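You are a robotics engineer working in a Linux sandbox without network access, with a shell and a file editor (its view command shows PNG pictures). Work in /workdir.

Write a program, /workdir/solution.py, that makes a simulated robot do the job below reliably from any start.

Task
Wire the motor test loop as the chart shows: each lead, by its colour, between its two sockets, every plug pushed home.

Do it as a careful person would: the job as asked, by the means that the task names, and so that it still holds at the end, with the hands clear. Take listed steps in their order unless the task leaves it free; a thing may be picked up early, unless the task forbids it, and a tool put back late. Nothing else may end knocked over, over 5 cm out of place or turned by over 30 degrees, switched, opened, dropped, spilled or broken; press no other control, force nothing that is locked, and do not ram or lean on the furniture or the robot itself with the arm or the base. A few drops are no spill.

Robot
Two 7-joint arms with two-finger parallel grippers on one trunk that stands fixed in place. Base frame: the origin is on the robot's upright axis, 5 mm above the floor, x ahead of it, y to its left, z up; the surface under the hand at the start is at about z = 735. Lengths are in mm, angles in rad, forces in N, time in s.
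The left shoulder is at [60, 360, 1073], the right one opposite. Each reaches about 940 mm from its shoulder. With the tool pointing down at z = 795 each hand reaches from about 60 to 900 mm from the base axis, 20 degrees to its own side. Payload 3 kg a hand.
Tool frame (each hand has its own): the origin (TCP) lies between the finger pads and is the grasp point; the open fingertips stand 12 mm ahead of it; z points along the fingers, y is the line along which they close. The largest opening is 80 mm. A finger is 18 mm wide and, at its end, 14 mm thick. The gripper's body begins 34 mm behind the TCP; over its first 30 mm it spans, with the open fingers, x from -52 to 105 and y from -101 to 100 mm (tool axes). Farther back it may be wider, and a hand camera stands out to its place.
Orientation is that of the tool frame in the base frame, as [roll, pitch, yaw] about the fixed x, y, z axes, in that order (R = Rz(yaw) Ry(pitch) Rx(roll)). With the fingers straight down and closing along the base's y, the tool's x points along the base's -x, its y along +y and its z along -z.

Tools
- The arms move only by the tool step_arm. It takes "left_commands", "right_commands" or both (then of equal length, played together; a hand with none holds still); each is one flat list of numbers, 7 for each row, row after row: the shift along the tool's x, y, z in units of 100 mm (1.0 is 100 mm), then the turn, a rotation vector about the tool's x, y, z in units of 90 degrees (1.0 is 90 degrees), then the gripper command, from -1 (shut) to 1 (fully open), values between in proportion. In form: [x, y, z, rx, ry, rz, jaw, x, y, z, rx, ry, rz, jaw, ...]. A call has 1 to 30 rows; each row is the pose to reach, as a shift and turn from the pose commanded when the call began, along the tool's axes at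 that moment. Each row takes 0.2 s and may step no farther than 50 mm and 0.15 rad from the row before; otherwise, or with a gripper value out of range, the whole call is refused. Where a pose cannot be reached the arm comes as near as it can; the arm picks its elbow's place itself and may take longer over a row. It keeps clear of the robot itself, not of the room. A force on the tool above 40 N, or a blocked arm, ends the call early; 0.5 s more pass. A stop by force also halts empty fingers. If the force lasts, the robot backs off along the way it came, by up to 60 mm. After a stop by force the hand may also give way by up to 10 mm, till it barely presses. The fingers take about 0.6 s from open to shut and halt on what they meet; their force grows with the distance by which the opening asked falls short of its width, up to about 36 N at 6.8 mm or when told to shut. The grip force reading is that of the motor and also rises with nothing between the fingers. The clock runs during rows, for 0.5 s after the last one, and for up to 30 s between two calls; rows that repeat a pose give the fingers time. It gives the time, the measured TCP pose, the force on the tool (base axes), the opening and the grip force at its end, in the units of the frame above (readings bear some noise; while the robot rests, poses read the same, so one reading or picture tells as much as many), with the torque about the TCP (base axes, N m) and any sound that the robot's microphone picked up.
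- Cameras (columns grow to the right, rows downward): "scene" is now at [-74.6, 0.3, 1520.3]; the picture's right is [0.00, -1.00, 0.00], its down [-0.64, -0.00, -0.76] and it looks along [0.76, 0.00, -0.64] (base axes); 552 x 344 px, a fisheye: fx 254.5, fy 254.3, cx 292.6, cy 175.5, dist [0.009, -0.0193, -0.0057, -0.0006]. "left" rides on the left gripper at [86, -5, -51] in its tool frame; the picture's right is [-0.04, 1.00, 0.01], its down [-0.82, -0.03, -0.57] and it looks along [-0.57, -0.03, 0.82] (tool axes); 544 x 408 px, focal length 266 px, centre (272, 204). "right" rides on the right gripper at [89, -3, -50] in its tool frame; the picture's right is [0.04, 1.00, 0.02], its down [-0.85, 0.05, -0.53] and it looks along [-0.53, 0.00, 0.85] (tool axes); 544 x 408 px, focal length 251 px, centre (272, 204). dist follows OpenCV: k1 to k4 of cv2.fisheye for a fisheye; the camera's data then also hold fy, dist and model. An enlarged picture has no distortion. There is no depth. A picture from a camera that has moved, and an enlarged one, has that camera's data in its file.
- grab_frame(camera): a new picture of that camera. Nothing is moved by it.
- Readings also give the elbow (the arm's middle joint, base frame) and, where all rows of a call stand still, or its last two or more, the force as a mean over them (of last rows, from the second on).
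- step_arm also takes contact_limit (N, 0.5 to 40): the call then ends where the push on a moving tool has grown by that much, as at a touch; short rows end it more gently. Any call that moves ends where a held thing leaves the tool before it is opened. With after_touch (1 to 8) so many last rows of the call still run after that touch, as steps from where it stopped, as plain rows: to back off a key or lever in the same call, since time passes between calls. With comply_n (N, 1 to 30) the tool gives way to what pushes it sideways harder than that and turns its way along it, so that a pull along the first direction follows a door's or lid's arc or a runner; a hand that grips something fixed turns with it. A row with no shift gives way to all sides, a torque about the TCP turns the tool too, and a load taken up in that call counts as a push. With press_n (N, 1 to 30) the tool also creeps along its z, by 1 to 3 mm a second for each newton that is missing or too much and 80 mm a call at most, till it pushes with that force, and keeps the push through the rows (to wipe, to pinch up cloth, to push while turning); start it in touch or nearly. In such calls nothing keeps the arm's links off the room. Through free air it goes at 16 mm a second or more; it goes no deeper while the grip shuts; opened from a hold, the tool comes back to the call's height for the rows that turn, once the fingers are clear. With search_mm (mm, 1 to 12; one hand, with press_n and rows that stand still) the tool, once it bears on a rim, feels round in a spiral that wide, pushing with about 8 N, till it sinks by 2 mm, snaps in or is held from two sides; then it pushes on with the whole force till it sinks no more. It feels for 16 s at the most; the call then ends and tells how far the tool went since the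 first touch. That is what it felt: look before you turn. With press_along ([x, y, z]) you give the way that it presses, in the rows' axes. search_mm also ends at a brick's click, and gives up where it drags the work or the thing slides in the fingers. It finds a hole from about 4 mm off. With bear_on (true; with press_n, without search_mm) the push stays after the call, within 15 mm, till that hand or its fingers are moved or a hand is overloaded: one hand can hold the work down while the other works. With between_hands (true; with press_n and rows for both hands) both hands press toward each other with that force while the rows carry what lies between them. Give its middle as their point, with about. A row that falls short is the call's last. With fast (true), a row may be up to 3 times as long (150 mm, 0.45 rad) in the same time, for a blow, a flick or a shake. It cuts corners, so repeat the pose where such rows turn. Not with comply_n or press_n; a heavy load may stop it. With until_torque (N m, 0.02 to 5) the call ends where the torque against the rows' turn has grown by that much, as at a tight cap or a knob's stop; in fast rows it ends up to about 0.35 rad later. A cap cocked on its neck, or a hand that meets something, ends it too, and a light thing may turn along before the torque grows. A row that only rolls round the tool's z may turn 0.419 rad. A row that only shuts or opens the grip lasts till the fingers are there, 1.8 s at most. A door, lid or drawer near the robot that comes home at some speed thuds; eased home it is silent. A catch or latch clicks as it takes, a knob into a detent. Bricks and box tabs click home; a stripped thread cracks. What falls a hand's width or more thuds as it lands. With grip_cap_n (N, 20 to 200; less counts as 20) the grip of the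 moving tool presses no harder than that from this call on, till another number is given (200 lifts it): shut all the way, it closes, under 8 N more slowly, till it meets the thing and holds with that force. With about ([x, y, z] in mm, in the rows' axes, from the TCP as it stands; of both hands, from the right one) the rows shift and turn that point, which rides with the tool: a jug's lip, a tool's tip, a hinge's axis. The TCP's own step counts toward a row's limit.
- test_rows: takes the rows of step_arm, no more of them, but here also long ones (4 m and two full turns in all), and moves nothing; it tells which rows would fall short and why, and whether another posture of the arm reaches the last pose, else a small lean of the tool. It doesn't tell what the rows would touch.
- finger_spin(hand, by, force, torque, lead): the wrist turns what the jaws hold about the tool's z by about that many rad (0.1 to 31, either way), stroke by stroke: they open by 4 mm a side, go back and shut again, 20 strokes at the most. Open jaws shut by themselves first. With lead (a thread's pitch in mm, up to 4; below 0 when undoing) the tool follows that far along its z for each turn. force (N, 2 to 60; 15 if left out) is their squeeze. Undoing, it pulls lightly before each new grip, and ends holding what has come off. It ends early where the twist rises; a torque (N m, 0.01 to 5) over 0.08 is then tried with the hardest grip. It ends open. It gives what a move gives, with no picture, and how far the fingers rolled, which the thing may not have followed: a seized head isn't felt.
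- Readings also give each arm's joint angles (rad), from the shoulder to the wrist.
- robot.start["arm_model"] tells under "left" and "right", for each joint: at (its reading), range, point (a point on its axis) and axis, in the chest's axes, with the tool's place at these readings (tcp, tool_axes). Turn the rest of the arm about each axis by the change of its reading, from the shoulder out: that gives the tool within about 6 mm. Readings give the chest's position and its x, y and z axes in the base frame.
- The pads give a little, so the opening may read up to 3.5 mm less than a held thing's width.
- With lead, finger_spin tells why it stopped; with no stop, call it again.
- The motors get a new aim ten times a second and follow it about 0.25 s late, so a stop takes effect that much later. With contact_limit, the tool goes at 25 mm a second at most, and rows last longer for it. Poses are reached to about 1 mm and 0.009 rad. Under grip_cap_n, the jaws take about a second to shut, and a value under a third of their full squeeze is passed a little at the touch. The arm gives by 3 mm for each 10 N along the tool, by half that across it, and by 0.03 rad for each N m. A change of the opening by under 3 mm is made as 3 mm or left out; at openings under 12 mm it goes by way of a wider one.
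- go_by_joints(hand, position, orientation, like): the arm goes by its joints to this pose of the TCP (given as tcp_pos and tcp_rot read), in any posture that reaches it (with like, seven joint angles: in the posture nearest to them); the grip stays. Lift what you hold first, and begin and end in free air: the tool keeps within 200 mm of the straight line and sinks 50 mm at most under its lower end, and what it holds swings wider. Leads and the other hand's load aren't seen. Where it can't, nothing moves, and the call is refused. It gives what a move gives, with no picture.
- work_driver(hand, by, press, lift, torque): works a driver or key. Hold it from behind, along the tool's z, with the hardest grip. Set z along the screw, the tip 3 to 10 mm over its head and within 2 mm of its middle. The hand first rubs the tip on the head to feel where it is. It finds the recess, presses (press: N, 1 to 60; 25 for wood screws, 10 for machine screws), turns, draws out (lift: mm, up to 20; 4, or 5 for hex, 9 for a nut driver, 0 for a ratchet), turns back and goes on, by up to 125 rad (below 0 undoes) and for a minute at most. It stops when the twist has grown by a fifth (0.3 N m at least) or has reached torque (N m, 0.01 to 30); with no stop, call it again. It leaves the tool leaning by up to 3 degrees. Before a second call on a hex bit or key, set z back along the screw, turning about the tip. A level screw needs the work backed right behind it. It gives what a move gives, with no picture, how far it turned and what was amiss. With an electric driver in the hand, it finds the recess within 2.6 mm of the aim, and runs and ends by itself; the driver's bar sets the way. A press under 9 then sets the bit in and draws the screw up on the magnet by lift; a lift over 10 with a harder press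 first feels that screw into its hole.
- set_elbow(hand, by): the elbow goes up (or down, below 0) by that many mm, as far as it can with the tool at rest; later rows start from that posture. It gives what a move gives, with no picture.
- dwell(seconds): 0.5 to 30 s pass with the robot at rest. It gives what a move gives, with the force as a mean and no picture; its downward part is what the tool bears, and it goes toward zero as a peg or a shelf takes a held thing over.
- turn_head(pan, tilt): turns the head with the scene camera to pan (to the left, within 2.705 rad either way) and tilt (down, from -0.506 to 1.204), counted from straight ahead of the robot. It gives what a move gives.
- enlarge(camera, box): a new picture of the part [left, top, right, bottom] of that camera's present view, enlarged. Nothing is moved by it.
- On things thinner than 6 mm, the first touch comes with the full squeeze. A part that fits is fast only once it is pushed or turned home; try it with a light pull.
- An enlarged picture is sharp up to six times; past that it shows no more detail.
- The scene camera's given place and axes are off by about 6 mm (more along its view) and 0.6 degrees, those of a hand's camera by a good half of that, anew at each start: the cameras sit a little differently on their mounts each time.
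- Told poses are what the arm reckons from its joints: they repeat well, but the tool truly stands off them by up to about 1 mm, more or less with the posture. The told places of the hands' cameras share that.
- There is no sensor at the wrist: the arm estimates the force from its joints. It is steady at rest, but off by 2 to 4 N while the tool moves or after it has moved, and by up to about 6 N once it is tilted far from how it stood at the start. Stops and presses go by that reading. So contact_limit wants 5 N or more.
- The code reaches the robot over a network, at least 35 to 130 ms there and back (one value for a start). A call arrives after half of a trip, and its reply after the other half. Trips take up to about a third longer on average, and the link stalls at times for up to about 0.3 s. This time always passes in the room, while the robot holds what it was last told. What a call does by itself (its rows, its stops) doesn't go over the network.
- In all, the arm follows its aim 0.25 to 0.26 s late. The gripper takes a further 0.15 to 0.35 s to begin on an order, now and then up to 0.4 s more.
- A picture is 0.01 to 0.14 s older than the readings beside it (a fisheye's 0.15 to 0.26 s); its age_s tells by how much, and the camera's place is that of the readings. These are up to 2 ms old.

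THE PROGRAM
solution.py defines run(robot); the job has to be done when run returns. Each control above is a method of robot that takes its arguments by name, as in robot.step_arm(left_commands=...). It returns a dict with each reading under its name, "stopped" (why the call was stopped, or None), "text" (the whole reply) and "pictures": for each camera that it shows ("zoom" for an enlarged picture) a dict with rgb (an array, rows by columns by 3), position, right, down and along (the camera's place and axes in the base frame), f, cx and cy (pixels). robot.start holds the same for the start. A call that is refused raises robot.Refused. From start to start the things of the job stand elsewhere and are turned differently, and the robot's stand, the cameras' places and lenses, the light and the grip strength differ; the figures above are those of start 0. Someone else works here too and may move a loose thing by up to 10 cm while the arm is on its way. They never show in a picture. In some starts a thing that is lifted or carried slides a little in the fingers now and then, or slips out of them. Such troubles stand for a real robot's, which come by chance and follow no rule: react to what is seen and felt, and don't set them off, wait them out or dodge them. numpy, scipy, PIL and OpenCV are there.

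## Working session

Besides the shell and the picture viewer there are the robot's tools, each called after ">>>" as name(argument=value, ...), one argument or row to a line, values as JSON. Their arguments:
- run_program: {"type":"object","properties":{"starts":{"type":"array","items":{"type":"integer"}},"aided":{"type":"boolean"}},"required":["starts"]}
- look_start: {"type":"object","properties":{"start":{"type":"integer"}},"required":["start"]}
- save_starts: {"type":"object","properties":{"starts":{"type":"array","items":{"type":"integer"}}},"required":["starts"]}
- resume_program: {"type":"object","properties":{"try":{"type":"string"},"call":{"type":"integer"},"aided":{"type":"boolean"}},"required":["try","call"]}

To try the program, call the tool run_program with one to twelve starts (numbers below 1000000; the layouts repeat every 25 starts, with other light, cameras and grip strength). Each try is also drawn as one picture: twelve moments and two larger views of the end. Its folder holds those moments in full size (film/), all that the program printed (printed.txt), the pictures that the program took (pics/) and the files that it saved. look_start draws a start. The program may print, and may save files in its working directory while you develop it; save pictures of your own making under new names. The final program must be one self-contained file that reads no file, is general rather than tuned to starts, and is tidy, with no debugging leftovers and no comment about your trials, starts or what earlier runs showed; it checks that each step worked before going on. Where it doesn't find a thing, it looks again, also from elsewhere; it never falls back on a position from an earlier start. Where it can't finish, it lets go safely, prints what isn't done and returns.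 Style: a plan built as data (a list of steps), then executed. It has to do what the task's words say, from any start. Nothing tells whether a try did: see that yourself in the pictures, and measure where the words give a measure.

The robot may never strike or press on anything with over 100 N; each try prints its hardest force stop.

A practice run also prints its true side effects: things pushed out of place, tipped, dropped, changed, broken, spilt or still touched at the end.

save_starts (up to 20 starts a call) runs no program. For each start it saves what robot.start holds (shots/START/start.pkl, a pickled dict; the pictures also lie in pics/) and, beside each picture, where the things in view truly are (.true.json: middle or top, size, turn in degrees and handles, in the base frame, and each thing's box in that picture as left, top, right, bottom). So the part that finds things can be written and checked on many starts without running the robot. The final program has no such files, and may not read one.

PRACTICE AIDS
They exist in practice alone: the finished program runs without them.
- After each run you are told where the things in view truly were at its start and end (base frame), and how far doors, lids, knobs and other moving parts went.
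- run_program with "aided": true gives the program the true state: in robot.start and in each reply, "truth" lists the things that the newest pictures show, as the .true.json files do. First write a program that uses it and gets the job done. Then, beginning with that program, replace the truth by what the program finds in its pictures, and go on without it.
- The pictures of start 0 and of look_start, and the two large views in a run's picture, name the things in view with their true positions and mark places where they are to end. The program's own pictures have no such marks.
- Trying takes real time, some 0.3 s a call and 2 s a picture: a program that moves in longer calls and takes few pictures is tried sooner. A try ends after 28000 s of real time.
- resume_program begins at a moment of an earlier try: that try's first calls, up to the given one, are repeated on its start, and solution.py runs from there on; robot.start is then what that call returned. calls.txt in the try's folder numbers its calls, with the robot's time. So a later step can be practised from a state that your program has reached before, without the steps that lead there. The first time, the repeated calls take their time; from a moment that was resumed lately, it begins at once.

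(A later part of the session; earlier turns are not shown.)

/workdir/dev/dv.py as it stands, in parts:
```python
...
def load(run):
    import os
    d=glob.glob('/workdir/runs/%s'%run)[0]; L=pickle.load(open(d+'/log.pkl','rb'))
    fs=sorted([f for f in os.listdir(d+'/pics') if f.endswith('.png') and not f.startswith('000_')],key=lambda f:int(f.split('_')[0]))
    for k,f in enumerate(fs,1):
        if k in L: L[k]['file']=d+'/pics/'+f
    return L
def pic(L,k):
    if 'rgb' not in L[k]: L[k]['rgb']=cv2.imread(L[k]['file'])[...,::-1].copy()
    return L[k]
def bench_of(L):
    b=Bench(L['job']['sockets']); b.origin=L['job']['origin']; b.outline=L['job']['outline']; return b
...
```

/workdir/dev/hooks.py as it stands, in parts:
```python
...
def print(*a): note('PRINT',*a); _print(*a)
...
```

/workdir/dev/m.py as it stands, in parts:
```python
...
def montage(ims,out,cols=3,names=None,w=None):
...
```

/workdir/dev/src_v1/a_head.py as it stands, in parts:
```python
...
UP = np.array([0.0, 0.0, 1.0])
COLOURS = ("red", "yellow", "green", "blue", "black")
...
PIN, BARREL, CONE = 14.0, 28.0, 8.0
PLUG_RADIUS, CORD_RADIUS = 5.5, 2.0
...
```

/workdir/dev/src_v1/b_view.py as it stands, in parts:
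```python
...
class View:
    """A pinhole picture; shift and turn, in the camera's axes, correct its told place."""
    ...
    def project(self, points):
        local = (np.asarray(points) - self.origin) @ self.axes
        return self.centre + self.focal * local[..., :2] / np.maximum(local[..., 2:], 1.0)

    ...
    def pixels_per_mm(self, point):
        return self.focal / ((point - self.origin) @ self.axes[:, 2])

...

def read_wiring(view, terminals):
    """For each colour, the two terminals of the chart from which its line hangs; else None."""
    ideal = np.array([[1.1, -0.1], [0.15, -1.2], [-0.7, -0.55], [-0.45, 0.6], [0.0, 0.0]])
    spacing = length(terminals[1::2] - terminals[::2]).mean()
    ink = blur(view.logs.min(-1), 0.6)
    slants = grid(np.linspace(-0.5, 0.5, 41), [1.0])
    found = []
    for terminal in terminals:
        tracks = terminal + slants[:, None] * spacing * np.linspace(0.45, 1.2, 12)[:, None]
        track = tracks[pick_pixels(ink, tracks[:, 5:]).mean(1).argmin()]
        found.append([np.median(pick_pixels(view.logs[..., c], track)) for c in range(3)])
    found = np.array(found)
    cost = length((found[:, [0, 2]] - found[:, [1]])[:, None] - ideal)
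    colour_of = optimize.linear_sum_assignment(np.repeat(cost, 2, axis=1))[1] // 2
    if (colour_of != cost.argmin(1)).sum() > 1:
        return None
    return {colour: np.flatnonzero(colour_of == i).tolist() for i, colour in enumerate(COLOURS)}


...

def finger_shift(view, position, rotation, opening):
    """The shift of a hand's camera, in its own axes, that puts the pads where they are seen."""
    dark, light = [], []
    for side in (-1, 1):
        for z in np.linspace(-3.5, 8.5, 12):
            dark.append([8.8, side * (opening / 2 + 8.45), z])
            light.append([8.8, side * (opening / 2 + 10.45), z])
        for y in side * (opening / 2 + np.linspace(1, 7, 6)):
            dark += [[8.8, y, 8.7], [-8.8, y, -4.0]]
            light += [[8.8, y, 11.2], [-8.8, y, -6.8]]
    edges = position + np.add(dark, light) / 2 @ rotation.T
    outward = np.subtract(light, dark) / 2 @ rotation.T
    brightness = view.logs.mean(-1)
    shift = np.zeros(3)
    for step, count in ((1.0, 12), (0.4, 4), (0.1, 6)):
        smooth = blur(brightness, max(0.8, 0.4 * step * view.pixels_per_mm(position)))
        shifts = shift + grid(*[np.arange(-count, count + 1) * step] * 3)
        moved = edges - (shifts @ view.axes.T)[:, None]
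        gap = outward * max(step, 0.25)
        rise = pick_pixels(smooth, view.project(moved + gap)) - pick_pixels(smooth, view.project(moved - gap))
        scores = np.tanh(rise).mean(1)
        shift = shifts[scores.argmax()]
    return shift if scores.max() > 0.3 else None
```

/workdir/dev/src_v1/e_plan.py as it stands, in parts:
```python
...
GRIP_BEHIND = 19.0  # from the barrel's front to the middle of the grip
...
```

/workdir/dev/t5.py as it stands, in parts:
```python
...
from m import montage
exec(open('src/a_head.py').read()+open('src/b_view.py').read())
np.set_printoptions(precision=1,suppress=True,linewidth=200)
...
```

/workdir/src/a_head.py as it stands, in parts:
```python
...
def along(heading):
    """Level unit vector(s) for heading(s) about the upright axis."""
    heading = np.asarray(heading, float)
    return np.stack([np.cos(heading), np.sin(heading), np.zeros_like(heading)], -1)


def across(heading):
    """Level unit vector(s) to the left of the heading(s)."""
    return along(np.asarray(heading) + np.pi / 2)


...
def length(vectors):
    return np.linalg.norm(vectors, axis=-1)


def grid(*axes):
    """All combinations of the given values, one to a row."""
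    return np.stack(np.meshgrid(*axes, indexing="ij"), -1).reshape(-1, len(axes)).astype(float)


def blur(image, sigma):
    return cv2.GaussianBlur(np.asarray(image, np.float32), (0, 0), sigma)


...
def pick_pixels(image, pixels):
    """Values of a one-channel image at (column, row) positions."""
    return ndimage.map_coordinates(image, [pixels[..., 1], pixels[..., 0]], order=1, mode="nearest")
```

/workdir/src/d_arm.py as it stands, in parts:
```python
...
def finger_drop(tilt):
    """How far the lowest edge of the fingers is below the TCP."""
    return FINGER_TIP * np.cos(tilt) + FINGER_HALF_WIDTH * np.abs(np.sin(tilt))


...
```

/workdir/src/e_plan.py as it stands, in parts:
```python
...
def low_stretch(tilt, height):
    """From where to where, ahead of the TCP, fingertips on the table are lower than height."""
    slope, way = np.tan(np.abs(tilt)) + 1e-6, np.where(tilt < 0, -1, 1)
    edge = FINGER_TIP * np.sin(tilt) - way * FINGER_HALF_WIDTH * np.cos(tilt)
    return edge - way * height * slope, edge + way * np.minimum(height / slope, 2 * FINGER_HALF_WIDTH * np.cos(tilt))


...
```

```bash
cd /workdir && ls runs runs/013_start0 runs/015_start15; cat dev/m.py; cat dev/e21.py; sed -n 1,60p runs/013_start0/trace.txt | cut -c1-220
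```

```text
runs:
002_start1
004_start0
005_start0
006_start0
007_start0
008_start0
009_start12
009_start15
009_start17
009_start4
009_start7
009_start9
010_start0
012_start0
013_start0
013_start1
014_start0
015_start0
015_start15

runs/013_start0:
calls.txt
film
film.png
log.pkl
map020.png
map023.png
map024.png
map027.png
map028.png
map031.png
map032.png
map035.png
map036.png
map039.png
map040.png
map046.png
map047.png
map050.png
map051.png
map054.png
map055.png
map058.png
map059.png
map062.png
map063.png
map064.png
map067.png
map068.png
map071.png
map072.png
map078.png
map081.png
map082.png
map088.png
map089.png
map095.png
map096.png
map102.png
map103.png
map109.png
map110.png
map116.png
map117.png
map123.png
map126.png
map127.png
map130.png
map131.png
map134.png
map137.png
map138.png
map141.png
map142.png
map145.png
map146.png
map152.png
map155.png
map156.png
map159.png
map162.png
map165.png
map168.png
map171.png
pics
printed.txt
solution.py
trace.txt

runs/015_start15:
calls.txt
film
film.png
log.pkl
map048.png
map051.png
map052.png
map079.png
map080.png
map101.png
pics
printed.txt
solution.py
trace.txt
import sys,cv2,numpy as np,os
def montage(ims,out,cols=3,names=None,w=None):
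    if w: ims=[cv2.resize(i,(w,int(i.shape[0]*w/i.shape[1])),interpolation=cv2.INTER_AREA) for i in ims]
    H=max(i.shape[0] for i in ims);W=max(i.shape[1] for i in ims)
    rows=(len(ims)+cols-1)//cols
    m=np.zeros((rows*H,min(cols,len(ims))*W,3),np.uint8)
    for k,i in enumerate(ims):
        if i.ndim==2: i=np.dstack([i]*3)
        i=np.ascontiguousarray(i)
        if names: cv2.putText(i,str(names[k]),(4,14),0,.45,(255,0,255),1)
        m[k//cols*H:k//cols*H+i.shape[0],k%cols*W:k%cols*W+i.shape[1]]=i
    cv2.imwrite(out,m)
if __name__=='__main__':
    a=sys.argv[1:];cols=3;w=None
    if a[0].isdigit(): cols=int(a.pop(0))
    if a[0].isdigit(): w=int(a.pop(0))
    montage([cv2.imread(f) for f in a],'/workdir/dev/v.png',cols,[os.path.basename(f) for f in a],w)
def _run(robot):
    job=Job(robot)
    for s in PREPARATION: execute(job,s)
    b=job.bench
    def tr(tag,arm,c):
        robot.grab_frame(camera='scene'); note(tag,b.local(arm.position).round(),arm.force,_tp(job,c))
    for colour,side,T,th,sock in (('blue',1,(-240,-290),-90,5),('red',0,(-100,236),0,3),('yellow',1,(-250,-250),-120,2)):
      try:
        arm=job.arms[side]
        sv=job.survey(); pl=Planner(b,sv,job.skyline,Lead(colour,[4 if side else 5],None,[]),0)
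        plugs=sv.plugs(colour)[:2]
        note('len',[sv.cord(colour,p.front)[2].max() for p in plugs])
        p=sorted(plugs,key=lambda p:-arm.side*p.front[1])[0]
        g=[g for g in pl.barrel_grasps(sv,[arm],p) if g.can_plug]
        if not g: note('no grasp',colour); continue
        t=job.look_closely(g[0]); p=sorted(t.plugs(colour),key=lambda q:length(q.front-p.front))[0]
        g=[g for g in pl.barrel_grasps(t,[arm],p) if g.can_plug][0]
        held=job.take(g)
        u=np.clip(b.local(g.point)[1],-280,280); tilt=g.pose.tilt
        P=lambda x,y,z: Pose(b.world([x,y,z]),b.heading,tilt)
        path=interpolate([arm.aim,g.pose.shifted(50*UP),P(-90,u,480)],70,9)
        for q in path:
            ok=arm.try_move(q,step=20,contact_limit=9); tr('lift %s'%ok,arm,colour)
        hang=b.world([-160,u,250]); job.head.look(hang,2.0)
        robot.dwell(seconds=1); tr('dwell',arm,colour)
        arm.move(P(T[0]+70,T[1],480),step=12); tr('over',arm,colour); robot.dwell(seconds=.6); tr('over',arm,colour)
        G=b.local(b.sockets[sock])[:2]+[-110,0]; A=np.array([T[0]+70,T[1]]); d=-along(np.radians(th))[:2]
        lam=min(np.arange(40,400,5),key=lambda l:abs(l+length(A+l*d-G)-380)); K=A+lam*d
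        note('lam',lam,K,G)
        arm.move(P(*A,450),step=10)
        for q in interpolate([arm.aim,P(*K,450-lam),P(*G,65)],85):
            arm.move(q,step=14); tr('land',arm,colour)
        job.head.look(b.world([-150,T[1]*.7,0]),4)
        job.plug_in(arm,colour,sock,held)
      except Setback as e: note('setback',e); job.let_go(arm)
    job.survey()
 11   12 {'red': [1, 3], 'yellow': [2, 7], 'green': [6, 9], 'blue': [5, 8], 'black': [0, 4]}
 41   51 sockets [784.7 -41.7 735.7] -5.7 head [  1.8  -1.  -11.5] [ 0.1 -0.1 -1. ] [array([-0.2,  3.9,  1.1]), array([-0.7,  1.8,  2.7])] true table [735.0, 735.0]
 41   51   own left [ 0.1 -0.2  0.  -0.4 -0.6 -1.  -0.9 -1.3  0.1 -0.2] [ 283.3  236.5  153.2  106.4   23.3  -23.4 -106.7 -153.5 -236.7 -283.5] [33.4 33.3 32.9 33.  33.4 33.2 33.1 33.1 34.2 33.9]
 41   51   own right [ 0.1 -0.2  0.9  0.6  0.7  0.5  1.1  0.7  0.1 -0.2] [ 283.3  236.5  153.7  106.9   23.7  -23.  -106.4 -153.2 -236.7 -283.5] [33.4 33.3 33.5 33.3 34.  33.6 33.5 33.8 34.2 33.9]
 44   51 === lead green 0.0
 47   51 survey p23 [([-28, -151], -123, 0.85), ([-15, 286], 62, 0.83)] [[-14, 289, 5, 90], [-31, -152, 5, 90]]
 48   51  plan left at [-91.  72.] lead -67 hand 138 tilt 0 op 24 front 263 cost 3.9 -> lay [-256.   51.] -15
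 51   56  do p24 left at [-99. 102.] lead -99 hand 131 tilt 0 op 42 front 293 cost 6.6 -> lay [-251.  -34.] -75
 55   64   took rise -0.1 op 2.7 grip 36 [0.2 1.2 0.9]
 65   79 survey p27 [([-170, 116], 27, 0.86), ([-14, -158], -60, 0.8)] [[-169, 118, 5, 89], [-14, -159, 5, 90]]
 66   79  plan right at [-269.  -22.] lead -82 hand -82 tilt 0 op 15 front 320 cost 4.4 -> lay [-251.  -54.] -75
 69   83  do p28 right at [-270.  -10.] lead -97 hand -97 tilt 30 op 15 front 331 cost 6.5 -> lay [-251.  -54.] -75
 73   93   took rise 0.6 op 2.7 grip 36 [-0.1  1.3  2. ]
 83  104 survey p31 [([-188, 92], 42, 0.88)] [[-191, 93, 8, 90], [-7, -172, 5, 90]]
 84  104  plan right at [-251.  -60.] lead 108 hand -47 tilt 0 op 24 front 184 cost 2.7 -> lay [-246.  -51.] 15
 87  109  do p32 right at [-259.  -38.] lead 80 hand -100 tilt 0 op 15 front 161 cost 2.4 -> lay [-246.  -51.] 15
 91  118   took rise 0.8 op 2.7 grip 36 [ 0.1 -0.2  1.1]
101  131 survey p35 [([-175, 66], 39, 0.89), ([-17, -177], -25, 0.78)] [[-177, 68, 8, 89], [-17, -176, 5, 90]]
102  131  plan right at [ -61. -162.] lead 0 hand -180 tilt 0 op 15 front 58 cost 0.0 -> lay [-119.  -80.] 0
105  135  do p36 right at [ -61. -161.] lead -2 hand -182 tilt 0 op 15 front 59 cost 0.1 -> lay [-120.  -80.] 0
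109  143   took rise 0.9 op 2.2 grip 36 [-0.4  0.1  0. ]
119  155 survey p39 [([-72, -89], -10, 0.88), ([-174, 63], 27, 0.87)] [[-176, 64, 8, 89], [-72, -88, 5, 90]]
120  155  plan right at [-80. -87.] lead -10 hand -10 tilt 30 op 22 front 19 cost 0.0 -> socket 9
123  159  do p40 right at [-80. -86.] lead -13 hand -13 tilt 30 op 22 front 19 cost 0.0 -> socket 9
127  167   took rise 0.9 op 9.2 grip 36 [0.7 0.1 0.3]
134  176   press from [ -33.3 -283.7   43.1] [-1.   0.7 -0.7]
135  180   reply 3 (right hand): it sank and bears again, or is held from two sides; the commanded pose is now t {'the right tool went since the first touch': [13.0, -0.9, 0.2], 'heard': 'snap'} [-0.5, 0.1, -0.1] 9.2
135  180   press to [ -20.2 -283.3   43.4]
139  183   plugged p43 [[-177, 65, 8, 90], [-12, -282, 32, 90]]
145  189 survey p46 [([-174, 62], 53, 0.89)] [[-177, 65, 8, 90], [-12, -282, 32, 90]]
146  189  plan right at [-191. -175.] lead 127 hand -53 tilt 0 op 15 front 268 cost 3.8 -> lay [-226. -289.] -15
149  192  do p47 right at [-199. -171.] lead 126 hand -54 tilt 0 op 15 front 261 cost 2.9 -> lay [-236. -289.] -15
153  200   took rise 0.6 op 2.2 grip 36 [-0.6 -0.5 -0.8]
154  205   reply  {'heard': 'pop'} [0.1, -0.2, 0.1] 2.2
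164  217 survey p50 [([-136, -89], 82, 0.93)] [[-138, -87, 5, 88], [-41, -297, 5, 90]]
165  217  plan right at [-161. -248.] lead 77 hand -103 tilt 0 op 15 front 173 cost 2.4 -> lay [-224. -260.] -30
168  220  do p51 right at [-166. -228.] lead 86 hand -94 tilt 0 op 15 front 155 cost 1.4 -> lay [-236. -289.] -15
172  228   took rise 0.7 op 2.2 grip 36 [-0.2  1.  -0.9]
182  242 survey p54 [([-140, -226], 77, 0.91)] [[-141, -222, 5, 90], [-80, -291, 5, 90]]
183  242  plan right at [-171. -260.] lead -31 hand -31 tilt 0 op 15 front 70 cost 0.2 -> lay [-131.  -90.] 0
186  246  do p55 right at [-176. -256.] lead -33 hand -33 tilt 0 op 15 front 77 cost 0.3 -> lay [-138. -150.] 0
190  253   took rise 0.6 op 1.6 grip 36 [0.  1.  0.4]
200  266 survey p58 [([-56, -210], -55, 0.91)] [[-116, -202, 10, 97], [-61, -208, 9, 88]]
201  266  plan right at [ -96. -132.] lead -42 hand -42 tilt 0 op 15 front 103 cost 1.9 -> lay [-164. -100.] 0
204  269  do p59 right at [ -91. -136.] lead -45 hand -45 tilt 15 op 15 front 97 cost 1.3 -> lay [-158. -120.] 0
208  277   took rise 0.9 op 1.9 grip 36 [ 0.8 -0.8  0.8]
218  290 survey p62 [([-75, -213], -26, 0.91)] [[-82, -126, 5, 90], [-77, -212, 5, 90]]
219  290  plan right at [ -82. -210.] lead -26 hand -26 tilt 40 op 19 front 19 cost 2.3 -> socket 6
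225  300  do p64 right at [ -98. -139.] lead -145 hand -145 tilt 0 op 15 front 130 cost 1.4 -> lay [-209. -153.] -75
229  308 PRINT green lead: the fingers do not hold it (they are 9.7 mm apart); trying again
230  308 PRINT Could not connect the green lead: the green lead is not connected yet
230  308 === lead black 0.0
236  313 survey p67 [([-203, 62], 46, 0.82), ([-23, -236], -28, 0.57)] [[-206, 65, 8, 91], [-24, -236, 5, 90]]
237  313  plan left at [-240.   21.] lead 40 hand 40 tilt 0 op 15 front 69 cost 0.2 -> lay [-163.   15.] 30
240  318  do p68 left at [-245.   21.] lead 44 hand 44 tilt 0 op 15 front 73 cost 0.3 -> lay [-157.   13.] 30
244  325   took rise -0.2 op 1.6 grip 36 [ 1.3 -1.   1.6]
254  338 survey p71 [([-109, 44], 26, 0.69), ([-23, -237], -26, 0.62)] [[-109, 47, 5, 87], [-24, -237, 5, 90]]
255  338  plan right at [-116.   41.] lead 26 hand 26 tilt 30 op 22 front 19 cost 0.0 -> socket 4
258  342  do p72 right at [-115.   42.] lead 25 hand 25 tilt 30 op 22 front 19 cost 0.0 -> socket 4
262  350   took rise 0.6 op 9.2 grip 36 [-0.5  0.3 -1.2]
```

View /workdir/start0/pics/000_scene.png

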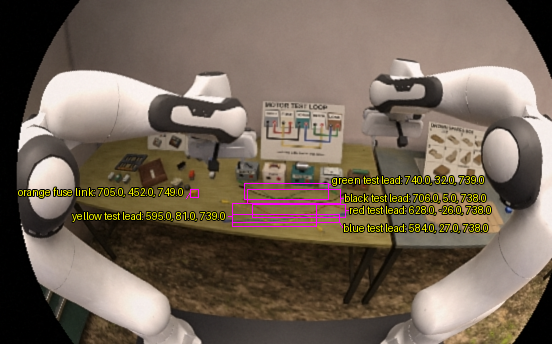

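```bash
cd /workdir && python3 - <<'E'
exec(open('dev/dv.py').read())
for r in ('013_start0','013_start1','015_start0','015_start15'):
    L=load(r)
    print(r,[k for k in L if isinstance(k,int) and L[k]['ctx']=='plug_in'])
L=load('013_start0')
ks=[41,42,43,73,74,75]
montage([cv2.imread(L[k]['file']) for k in ks],'dev/v.png',3,ks,w=544)
E
```

```text
013_start0 [41, 42, 43, 73, 74, 75, 83, 84, 85, 90, 91, 92, 97, 98, 99, 104, 105, 106, 111, 112, 113, 118, 119, 120, 147, 148, 149]
013_start1 [32, 33, 34, 43, 44, 45, 53, 54, 55, 60, 61, 62, 67, 68, 69, 74, 75, 76, 108, 109, 118, 119, 120, 133, 134, 135, 151, 152, 161, 162, 163]
015_start0 [43, 44, 45, 70, 71, 72]
015_start15 [74, 75, 76]
```

View /workdir/dev/v.png

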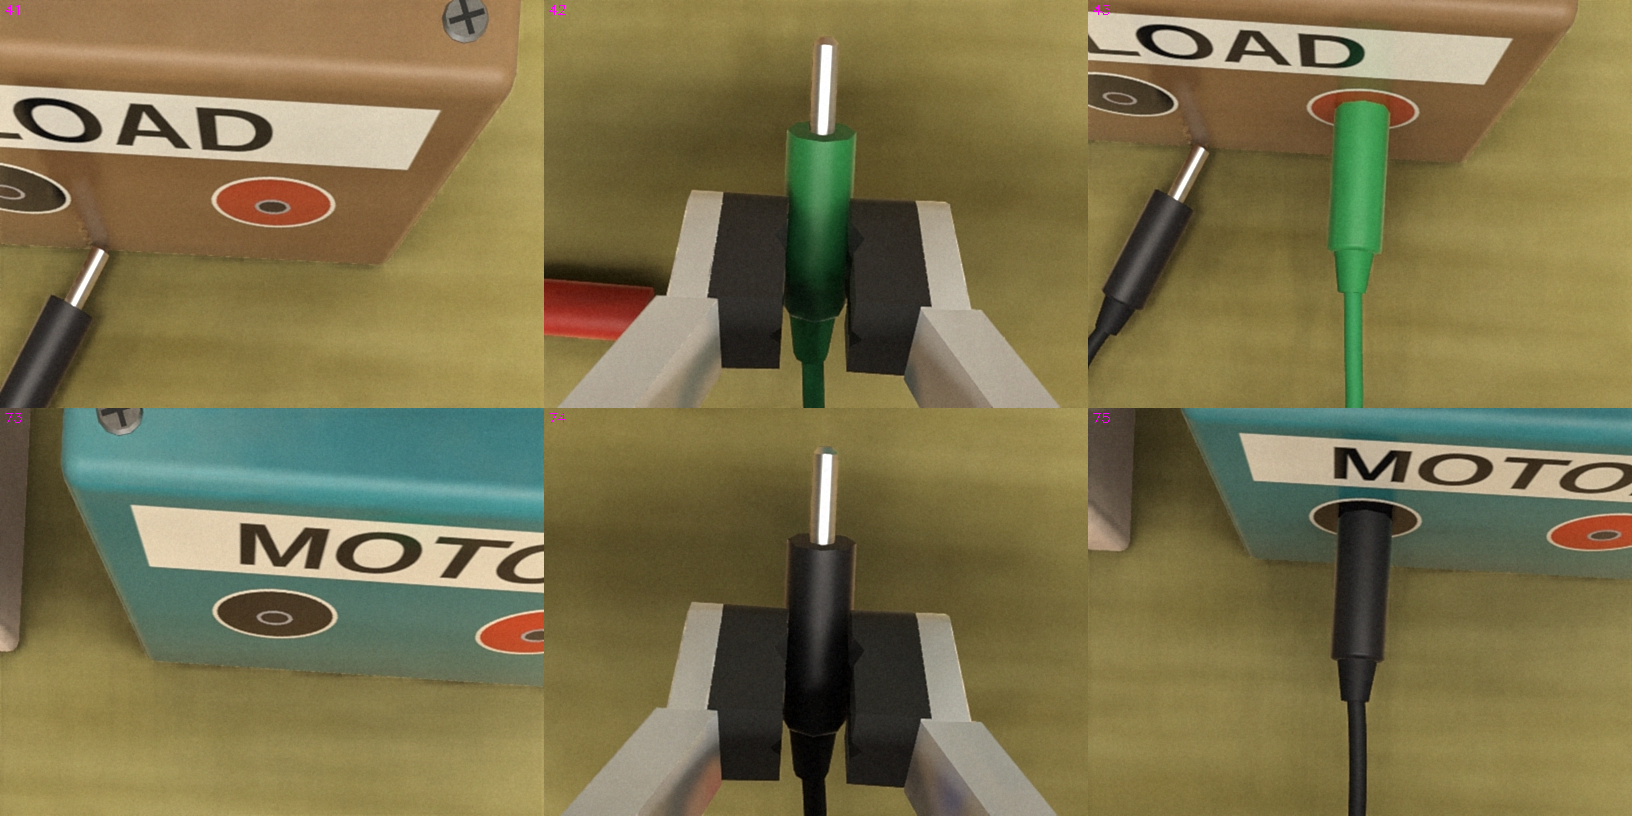

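```bash
cd /workdir && python3 - <<'E'
s=open('src/b_view.py').read()
s=s.replace('''def read_wiring(view, terminals):
    """For each colour, the two terminals of the chart from which its line hangs; else None."""
    ideal = np.array([[1.1, -0.1], [0.15, -1.2], [-0.7, -0.55], [-0.45, 0.6], [0.0, 0.0]])
''','''def colour_misfits(view, pixels):
    """How far the tint at some pixels is from that of each of the COLOURS."""
    tints = np.array([[1.1, -0.1], [0.15, -1.2], [-0.7, -0.55], [-0.45, 0.6], [0.0, 0.0]])
    red, green, blue = (np.median(pick_pixels(view.logs[..., channel], pixels)) for channel in range(3))
    return length([red - green, blue - green] - tints)


def read_wiring(view, terminals):
    """For each colour, the two terminals of the chart from which its line hangs; else None."""
''')
s=s.replace('''    found = []
    for terminal in terminals:
        tracks = terminal + slants[:, None] * spacing * np.linspace(0.45, 1.2, 12)[:, None]
        track = tracks[pick_pixels(ink, tracks[:, 5:]).mean(1).argmin()]
        found.append([np.median(pick_pixels(view.logs[..., c], track)) for c in range(3)])
    found = np.array(found)
    cost = length((found[:, [0, 2]] - found[:, [1]])[:, None] - ideal)
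''','''    cost = np.zeros((len(terminals), len(COLOURS)))
    for number, terminal in enumerate(terminals):
        tracks = terminal + slants[:, None] * spacing * np.linspace(0.45, 1.2, 12)[:, None]
        cost[number] = colour_misfits(view, tracks[pick_pixels(ink, tracks[:, 5:]).mean(1).argmin()])
''')
s=s.replace('''def finger_shift(view''','''# Points on half of a plug's outline: ahead of the barrel's front, aside, and the outward direction.
NOSE_OUTLINE = np.array([(-6, 5.5, 0, 1), (-4.5, 5.5, 0, 1), (-3, 5.5, 0, 1), (-1.5, 5.5, 0, 1), (0, 4.3, 1, 0),
                         (0, 3.2, 1, 0), (5, 2, 0, 1), (11, 2, 0, 1), (PIN, 0.5, 1, 0)])
TAIL_OUTLINE = np.array([(-14, 5.5, 0, 1), (-18, 5.5, 0, 1), (-22, 5.5, 0, 1), (-24.5, 5.5, 0, 1), (-26.5, 5.5, 0, 1),
                         (-BARREL, 4.8, -1, 0), (-30.5, 3.4, 0, 1), (-32.5, 3.1, 0, 1), (-38.5, 2, 0, 1)])


def fit_plug(view, colour, front, heading, outline, reach):
    """The barrel's front of a level plug that is seen from above; else None.

    reach bounds the search about front: along the plug, across it and in height.
    """
    axes = np.array([along(heading), across(heading), UP])
    outline = np.vstack([outline, outline * [1, -1, 1, -1]])
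    edges, outward = outline[:, :2] @ axes[:2], outline[:, 2:] @ axes[:2]
    sight = (front + edges - view.origin) @ axes.T
    bulge = np.sqrt(PLUG_RADIUS ** 2 - outline[:, 1] ** 2) * (outline[:, 0] <= 0) * np.abs(sight[:, 0] / sight[:, 2])
    edges += np.outer(bulge * outline[:, 2], axes[0])
    scale = view.pixels_per_mm(front)
    for step, spans in ((0.6, reach), (0.15, (1, 0.6, 3))):
        steps = np.multiply(step, (1, 0.7, 3))
        tries = front + grid(*[np.arange(-(span // size), span // size + 1) * size
                               for span, size in zip(np.minimum(spans, reach), steps)]) @ axes
        gap = outward * max(step, 0.3)
        outside, inside = (view.project(tries[:, None] + edges + side * gap) for side in (1, -1))
        channels = np.moveaxis(blur(np.sqrt(view.rgb), max(1.0, 0.4 * step * scale)), -1, 0)
        contrast = length(np.stack([pick_pixels(c, outside) - pick_pixels(c, inside) for c in channels], -1))
        scores = np.sqrt(np.minimum(contrast / 6, 1)).mean(1)
        front = tries[scores.argmax()]
    body = front + grid(outline[:4, 0], [-3.5, -1.5, 1.5, 3.5], [0]) @ axes
    fit_plug.last = scores.max(), colour_misfits(view, view.project(body))
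    return front if scores.max() > 0.0 and COLOURS[colour_misfits(view, view.project(body)).argmin()] == colour else None


def finger_shift(view''')
open('src/b_view.py','w').write(s)
E
cat > dev/t9.py <<'E'
exec(open('dev/dv.py').read())
np.set_printoptions(precision=2)
for r in ('013_start0','013_start1','015_start0','015_start15'):
    L=load(r); b=bench_of(L)
    ks=[k for k in L if isinstance(k,int) and L[k]['ctx']=='plug_in']
    for k in ks:
        if k-1 in ks: continue
        p=pic(L,k+1); pos,ax=p['pose']; v=View(p,p['shift'])
        T=min([o for o in p['truth'] if 'plug' in o['name']],key=lambda o:length(o['centre']-pos)); col=T['name'].split()[0]
        tilt=np.arccos(-ax[2,2])
        guess=pos+(GRIP_BEHIND+np.mean(low_stretch(tilt,5.5)))*b.axes[0]-(finger_drop(tilt)-5.5)*UP
        t=time.time(); f=fit_plug(v,col,guess,b.heading,NOSE_OUTLINE,(12,2,8)); t=time.time()-t
        pt=np.radians(90-T['tilt'])
        print(r,k+1,col,'fit',None if f is None else b.axes@(f-guess),'true ctr+11',b.axes@(np.array(T['centre'])+11*b.axes[0]-guess),T['tilt'],round(fit_plug.last[0],2),fit_plug.last[1],'%.2f'%t,end=' ')
        if k+2 in ks:
            p=pic(L,k+2); v=View(p,p['shift']); s=b.sockets[length(b.sockets-pos).argmin()]
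            f=fit_plug(v,col,s-5*b.axes[0],b.heading,TAIL_OUTLINE,(8,3,0))
            print('| seat',None if f is None else b.axes@(f-s),round(fit_plug.last[0],2),end='')
            p=pic(L,k); v=View(p,p['shift']); f=fit_plug(v,col,s-5*b.axes[0],b.heading,TAIL_OUTLINE,(8,3,0)); print(' empty',f is not None,round(fit_plug.last[0],2),end='')
        print()
E
python3 dev/t9.py
```

```text
013_start0 42 green fit [-0.45 -0.42 -2.7 ] true ctr+11 [ 0.04  0.23 -1.7 ] 90 0.67 [1.86 1.09 0.02 1.16 0.89] 0.03 | seat [ 1.45 -0.53  0.  ] 0.58 empty False 0.16
013_start0 74 black fit [-0.6  -0.32 -3.6 ] true ctr+11 [ 0.31  0.56 -0.91] 87 0.63 [1.02 1.16 0.94 0.83 0.09] 0.03 | seat [ 1.3  -0.21  0.  ] 0.62 empty True 0.16
013_start0 84 red fit [-0.45 -0.52 -4.5 ] true ctr+11 [ 0.67 -0.01 -1.61] 90 0.68 [0.13 1.33 1.76 1.67 1.04] 0.03 | seat [1.9  0.42 0.  ] 0.59 empty False 0.17
013_start0 91 red fit [-0.15 -0.53 -4.5 ] true ctr+11 [ 1.86  0.11 -0.2 ] 90 0.65 [0.09 1.37 1.8  1.71 1.08] 0.02 | seat [1.3  0.52 0.  ] 0.57 empty False 0.18
013_start0 98 yellow fit [-0.9  -0.42 -2.25] true ctr+11 [ 0.27 -0.05 -0.41] 90 0.75 [1.44 0.03 1.1  1.92 1.22] 0.03 | seat [0.55 0.21 0.  ] 0.67 empty False 0.19
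013_start0 105 yellow fit [-0.75  0.1  -0.9 ] true ctr+11 [-1.34  1.   -1.31] 90 0.8 [1.45 0.04 1.11 1.93 1.24] 0.02 | seat [ 1.75 -0.21  0.  ] 0.66 empty False 0.17
013_start0 112 blue fit [-0.15 -0.74 -1.8 ] true ctr+11 [ 1.18 -0.06  0.4 ] 91 0.72 [1.66 1.91 1.22 0.07 0.74] 0.02 | seat [ 0.4 -0.1  0. ] 0.71 empty False 0.18
013_start0 119 blue fit [-0.3  -0.31 -2.7 ] true ctr+11 [-0.16  1.22 -0.51] 90 0.78 [1.61 1.88 1.21 0.11 0.7 ] 0.02 | seat [0.25 0.31 0.  ] 0.76 empty False 0.41
013_start0 148 green fit [-0.45 -0.21 -5.4 ] true ctr+11 [ 0.86  1.11 -1.11] 89 0.63 [1.93 1.11 0.07 1.21 0.96] 0.02 | seat [ 1.6  -0.21  0.  ] 0.55 empty False 0.18
013_start1 33 red fit [-1.95  1.37 -5.4 ] true ctr+11 [ 1.31  0.56 -0.6 ] 90 0.74 [0.42 1.87 2.17 1.81 1.35] 0.02 | seat [ 2.2  -1.47  0.  ] 0.51 empty False 0.12
013_start1 44 red fit [-2.25 -0.32 -8.1 ] true ctr+11 [ 1.72 -1.51 -1.41] 90 0.71 [0.36 1.82 2.15 1.82 1.34] 0.02 | seat [ 2.05 -0.52  0.  ] 0.5 empty False 0.15
013_start1 54 blue fit [-1.95  1.79 -5.85] true ctr+11 [ 1.62  1.5  -1.7 ] 90 0.73 [1.9  2.01 1.2  0.2  0.91] 0.02 | seat [ 1.75 -0.42  0.  ] 0.66 empty False 0.11
013_start1 61 blue fit [-2.55  1.05 -5.85] true ctr+11 [ 0.39 -0.24 -1.11] 90 0.8 [1.83 1.95 1.16 0.14 0.84] 0.02 | seat [2.35 0.52 0.  ] 0.71 empty False 0.16
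013_start1 68 yellow fit [-2.85  0.74 -6.3 ] true ctr+11 [ 0.53  0.38 -0.61] 90 0.82 [1.55 0.2  1.25 2.09 1.4 ] 0.02 | seat [ 1.9  -0.94  0.  ] 0.64 empty False 0.13
013_start1 75 yellow fit [-2.55  0.63 -4.95] true ctr+11 [ 0.71 -0.4  -0.61] 90 0.81 [1.45 0.12 1.19 2.   1.3 ] 0.02 | seat [ 2.05 -0.42  0.  ] 0.63 empty False 0.16
013_start1 109 green fit [-1.95  0.84 -8.1 ] true ctr+11 [ 0.42 -0.39 -0.72] 89 0.53 [1.99 1.07 0.18 1.35 1.06] 0.02 
013_start1 119 green fit [-3.6   1.05 -9.  ] true ctr+11 [ 0.65  0.19 -0.31] 90 0.65 [2.14 1.14 0.34 1.48 1.22] 0.02 | seat [ 2.95 -0.42  0.  ] 0.55 empty False 0.15
013_start1 134 green fit [-2.1   0.42 -5.4 ] true ctr+11 [ 0.65 -0.81 -0.91] 90 0.64 [2.14 1.15 0.33 1.48 1.22] 0.02 | seat [2.35 0.21 0.  ] 0.54 empty False 0.17
013_start1 152 black fit [ 0.45 -0.11 -9.9 ] true ctr+11 [ 4.23 -0.46 -3.41] 62 0.68 [1.03 1.13 0.91 0.86 0.11] 0.03 
013_start1 162 black fit [-2.4   0.94 -9.9 ] true ctr+11 [ 1.76  0.1  -1.41] 92 0.7 [1.02 1.17 0.94 0.83 0.09] 0.02 | seat [ 3.1 -2.1  0. ] 0.52 empty True 0.13
015_start0 44 blue fit [-0.   -0.32 -1.35] true ctr+11 [-0.44  1.09 -0.52] 90 0.76 [1.65 1.9  1.22 0.08 0.73] 0.02 | seat [2.05 0.21 0.  ] 0.7 empty False 0.25
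015_start0 71 red fit [-0.9  -0.84 -4.95] true ctr+11 [ 0.43  0.37 -0.41] 90 0.74 [0.13 1.32 1.76 1.69 1.05] 0.02 | seat [0.55 0.32 0.  ] 0.6 empty False 0.17
015_start15 75 red fit [-1.35  0.63 -7.2 ] true ctr+11 [0.71 0.77 0.4 ] 97 0.73 [0.45 1.33 1.99 2.06 1.38] 0.02 | seat [0.1  1.47 0.  ] 0.69 empty False 0.21
```

```bash
cd /workdir && python3 - <<'E'
s=open('src/b_view.py').read()
a=s.index("# Points on half of a plug's outline"); b=s.index('def finger_shift(view')
s=s[:a]+'''# Points on half of a plug's outline: ahead of the barrel's front, aside, and the outward direction.
NOSE_OUTLINE = np.array([(-6, 5.3, 0, 1), (-4.5, 5.3, 0, 1), (-3, 5.3, 0, 1), (-1.5, 5.3, 0, 1), (0, 4.3, 1, 0),
                         (0, 3.2, 1, 0), (5, 2, 0, 1), (11, 2, 0, 1), (PIN, 0.5, 1, 0)])
TAIL_OUTLINE = np.array([(-13, 5.3, 0, 1), (-17, 5.3, 0, 1), (-21, 5.3, 0, 1), (-23.5, 5.3, 0, 1), (-25.5, 5.3, 0, 1),
                         (-27, 4.6, -1, 0), (-29.5, 3.4, 0, 1), (-32, 3.1, 0, 1), (-38, 2, 0, 1)])


def fit_plug(view, colour, front, heading, outline, reach):
    """The barrel's front of a level plug of this colour, within reach of front along its axis; else None."""
    axes = np.array([along(heading), across(heading)])
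    outline = np.vstack([outline, outline * [1, -1, 1, -1]])
    edges, outward = outline[:, :2] @ axes, outline[:, 2:] @ axes
    sights = front + edges - view.origin
    bulge = np.sqrt(PLUG_RADIUS ** 2 - outline[:, 1] ** 2) * (outline[:, 0] <= 0) * np.abs(sights @ axes[0] / sights[:, 2])
    edges += np.outer(bulge * outline[:, 2], axes[0])
    tries = front + grid(np.arange(-reach, reach, 0.25), np.arange(-3, 3, 0.25)) @ axes
    outside, inside = (view.project(tries[:, None] + edges + side * 0.45 * outward) for side in (1, -1))
    channels = np.moveaxis(blur(np.sqrt(view.rgb), 1.0), -1, 0)
    contrast = length(np.stack([pick_pixels(c, outside) - pick_pixels(c, inside) for c in channels], -1))
    scores = np.sqrt(np.minimum(contrast / 6, 1)).mean(1)
    front = tries[scores.argmax()]
    misfits = colour_misfits(view, view.project(front + grid(outline[:4, 0], [-3.5, -1.5, 1.5, 3.5]) @ axes))
    fit_plug.last = scores.max(), misfits
    return front if scores.max() > 0.45 and COLOURS[misfits.argmin()] == colour else None


'''+s[b:]
open('src/b_view.py','w').write(s)
E
sed -i 's/(12,2,8)/12/; s/(8,3,0)/9/g' dev/t9.py; python3 dev/t9.py; sed -i '/fit_plug.last/d' src/b_view.py
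```

```text
013_start0 42 green fit [ 0.25 -0.25  0.  ] true ctr+11 [ 0.04  0.23 -1.7 ] 90 0.69 [1.87 1.09 0.02 1.17 0.9 ] 0.01 | seat [ 0.5 -0.5  0. ] 0.69 empty False 0.19
013_start0 74 black fit [ 0.25 -0.25  0.  ] true ctr+11 [ 0.31  0.56 -0.91] 87 0.69 [1.03 1.17 0.92 0.82 0.08] 0.01 | seat [ 0.5  -0.25  0.  ] 0.83 empty False 0.18
013_start0 84 red fit [ 0.75 -0.5   0.  ] true ctr+11 [ 0.67 -0.01 -1.61] 90 0.73 [0.16 1.31 1.78 1.72 1.08] 0.01 | seat [1.  0.5 0. ] 0.72 empty False 0.18
013_start0 91 red fit [ 0.75 -0.5   0.  ] true ctr+11 [ 1.86  0.11 -0.2 ] 90 0.67 [0.15 1.32 1.78 1.73 1.08] 0.01 | seat [0.25 0.25 0.  ] 0.7 empty False 0.19
013_start0 98 yellow fit [-0.5  -0.25  0.  ] true ctr+11 [ 0.27 -0.05 -0.41] 90 0.76 [1.52 0.1  1.15 2.   1.31] 0.01 | seat [-0.5   0.25  0.  ] 0.73 empty False 0.2
013_start0 105 yellow fit [-0.5   0.25  0.  ] true ctr+11 [-1.34  1.   -1.31] 90 0.84 [1.46 0.06 1.13 1.95 1.26] 0.01 | seat [ 0.75 -0.25  0.  ] 0.76 empty False 0.19
013_start0 112 blue fit [ 0.25 -0.75  0.  ] true ctr+11 [ 1.18 -0.06  0.4 ] 91 0.76 [1.65 1.92 1.24 0.09 0.75] 0.01 | seat [-0.5  -0.25  0.  ] 0.83 empty False 0.19
013_start0 119 blue fit [ 0.5  -0.25  0.  ] true ctr+11 [-0.16  1.22 -0.51] 90 0.82 [1.61 1.88 1.22 0.11 0.7 ] 0.01 | seat [-0.75  0.25  0.  ] 0.86 empty False 0.48
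013_start0 148 green fit [ 0.5 -0.   0. ] true ctr+11 [ 0.86  1.11 -1.11] 89 0.68 [1.88 1.1  0.03 1.18 0.91] 0.01 | seat [ 0.75 -0.25  0.  ] 0.65 empty False 0.19
013_start1 33 red fit [-0.5  1.   0. ] true ctr+11 [ 1.31  0.56 -0.6 ] 90 0.75 [0.38 1.84 2.15 1.8  1.33] 0.01 | seat [ 1.   -1.75  0.  ] 0.66 empty False 0.13
013_start1 44 red fit [ 0.25 -0.75  0.  ] true ctr+11 [ 1.72 -1.51 -1.41] 90 0.71 [0.35 1.81 2.13 1.79 1.31] 0.01 | seat [ 1.  -0.5  0. ] 0.68 empty False 0.18
013_start1 54 blue fit [0.25 1.5  0.  ] true ctr+11 [ 1.62  1.5  -1.7 ] 90 0.75 [1.89 2.01 1.2  0.19 0.9 ] 0.01 | seat [ 0.75 -0.5   0.  ] 0.81 empty False 0.14
013_start1 61 blue fit [-1.25  0.5   0.  ] true ctr+11 [ 0.39 -0.24 -1.11] 90 0.78 [1.85 1.97 1.17 0.16 0.86] 0.01 | seat [1.25 0.5  0.  ] 0.87 empty False 0.17
013_start1 68 yellow fit [-0.5  0.5  0. ] true ctr+11 [ 0.53  0.38 -0.61] 90 0.84 [1.52 0.18 1.23 2.07 1.37] 0.01 | seat [ 0.75 -1.    0.  ] 0.79 empty False 0.15
013_start1 75 yellow fit [-0.75  0.25  0.  ] true ctr+11 [ 0.71 -0.4  -0.61] 90 0.8 [1.55 0.22 1.27 2.11 1.41] 0.01 | seat [ 1.25 -0.25  0.  ] 0.77 empty False 0.17
013_start1 109 green fit [-1.75  0.25  0.  ] true ctr+11 [ 0.42 -0.39 -0.72] 89 0.57 [1.97 1.05 0.17 1.35 1.05] 0.01 
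013_start1 119 green fit [-1.   0.5  0. ] true ctr+11 [ 0.65  0.19 -0.31] 90 0.64 [2.01 1.07 0.21 1.38 1.09] 0.01 | seat [ 1.75 -0.5   0.  ] 0.68 empty False 0.16
013_start1 134 green fit [-1.    0.25  0.  ] true ctr+11 [ 0.65 -0.81 -0.91] 90 0.62 [2.1  1.14 0.28 1.43 1.17] 0.01 | seat [1.5  0.25 0.  ] 0.67 empty False 0.18
013_start1 152 black fit [ 3.25 -1.    0.  ] true ctr+11 [ 4.23 -0.46 -3.41] 62 0.6 [1.07 1.14 0.88 0.82 0.07] 0.01 
013_start1 162 black fit [1.   0.75 0.  ] true ctr+11 [ 1.76  0.1  -1.41] 92 0.61 [1.08 1.15 0.87 0.81 0.06] 0.01 | seat [ 2.   -1.75  0.  ] 0.68 empty False 0.15
015_start0 44 blue fit [ 0.25 -0.25  0.  ] true ctr+11 [-0.44  1.09 -0.52] 90 0.81 [1.67 1.93 1.25 0.09 0.76] 0.01 | seat [ 1. -0.  0.] 0.82 empty False 0.29
015_start0 71 red fit [-0.   -0.75  0.  ] true ctr+11 [ 0.43  0.37 -0.41] 90 0.75 [0.11 1.35 1.8  1.72 1.09] 0.01 | seat [-0.25  0.25  0.  ] 0.71 empty False 0.19
015_start15 75 red fit [0.75 0.5  0.  ] true ctr+11 [0.71 0.77 0.4 ] 97 0.77 [0.39 1.37 2.   2.03 1.36] 0.01 | seat [-0.75  1.5   0.  ] 0.86 empty False 0.24
```

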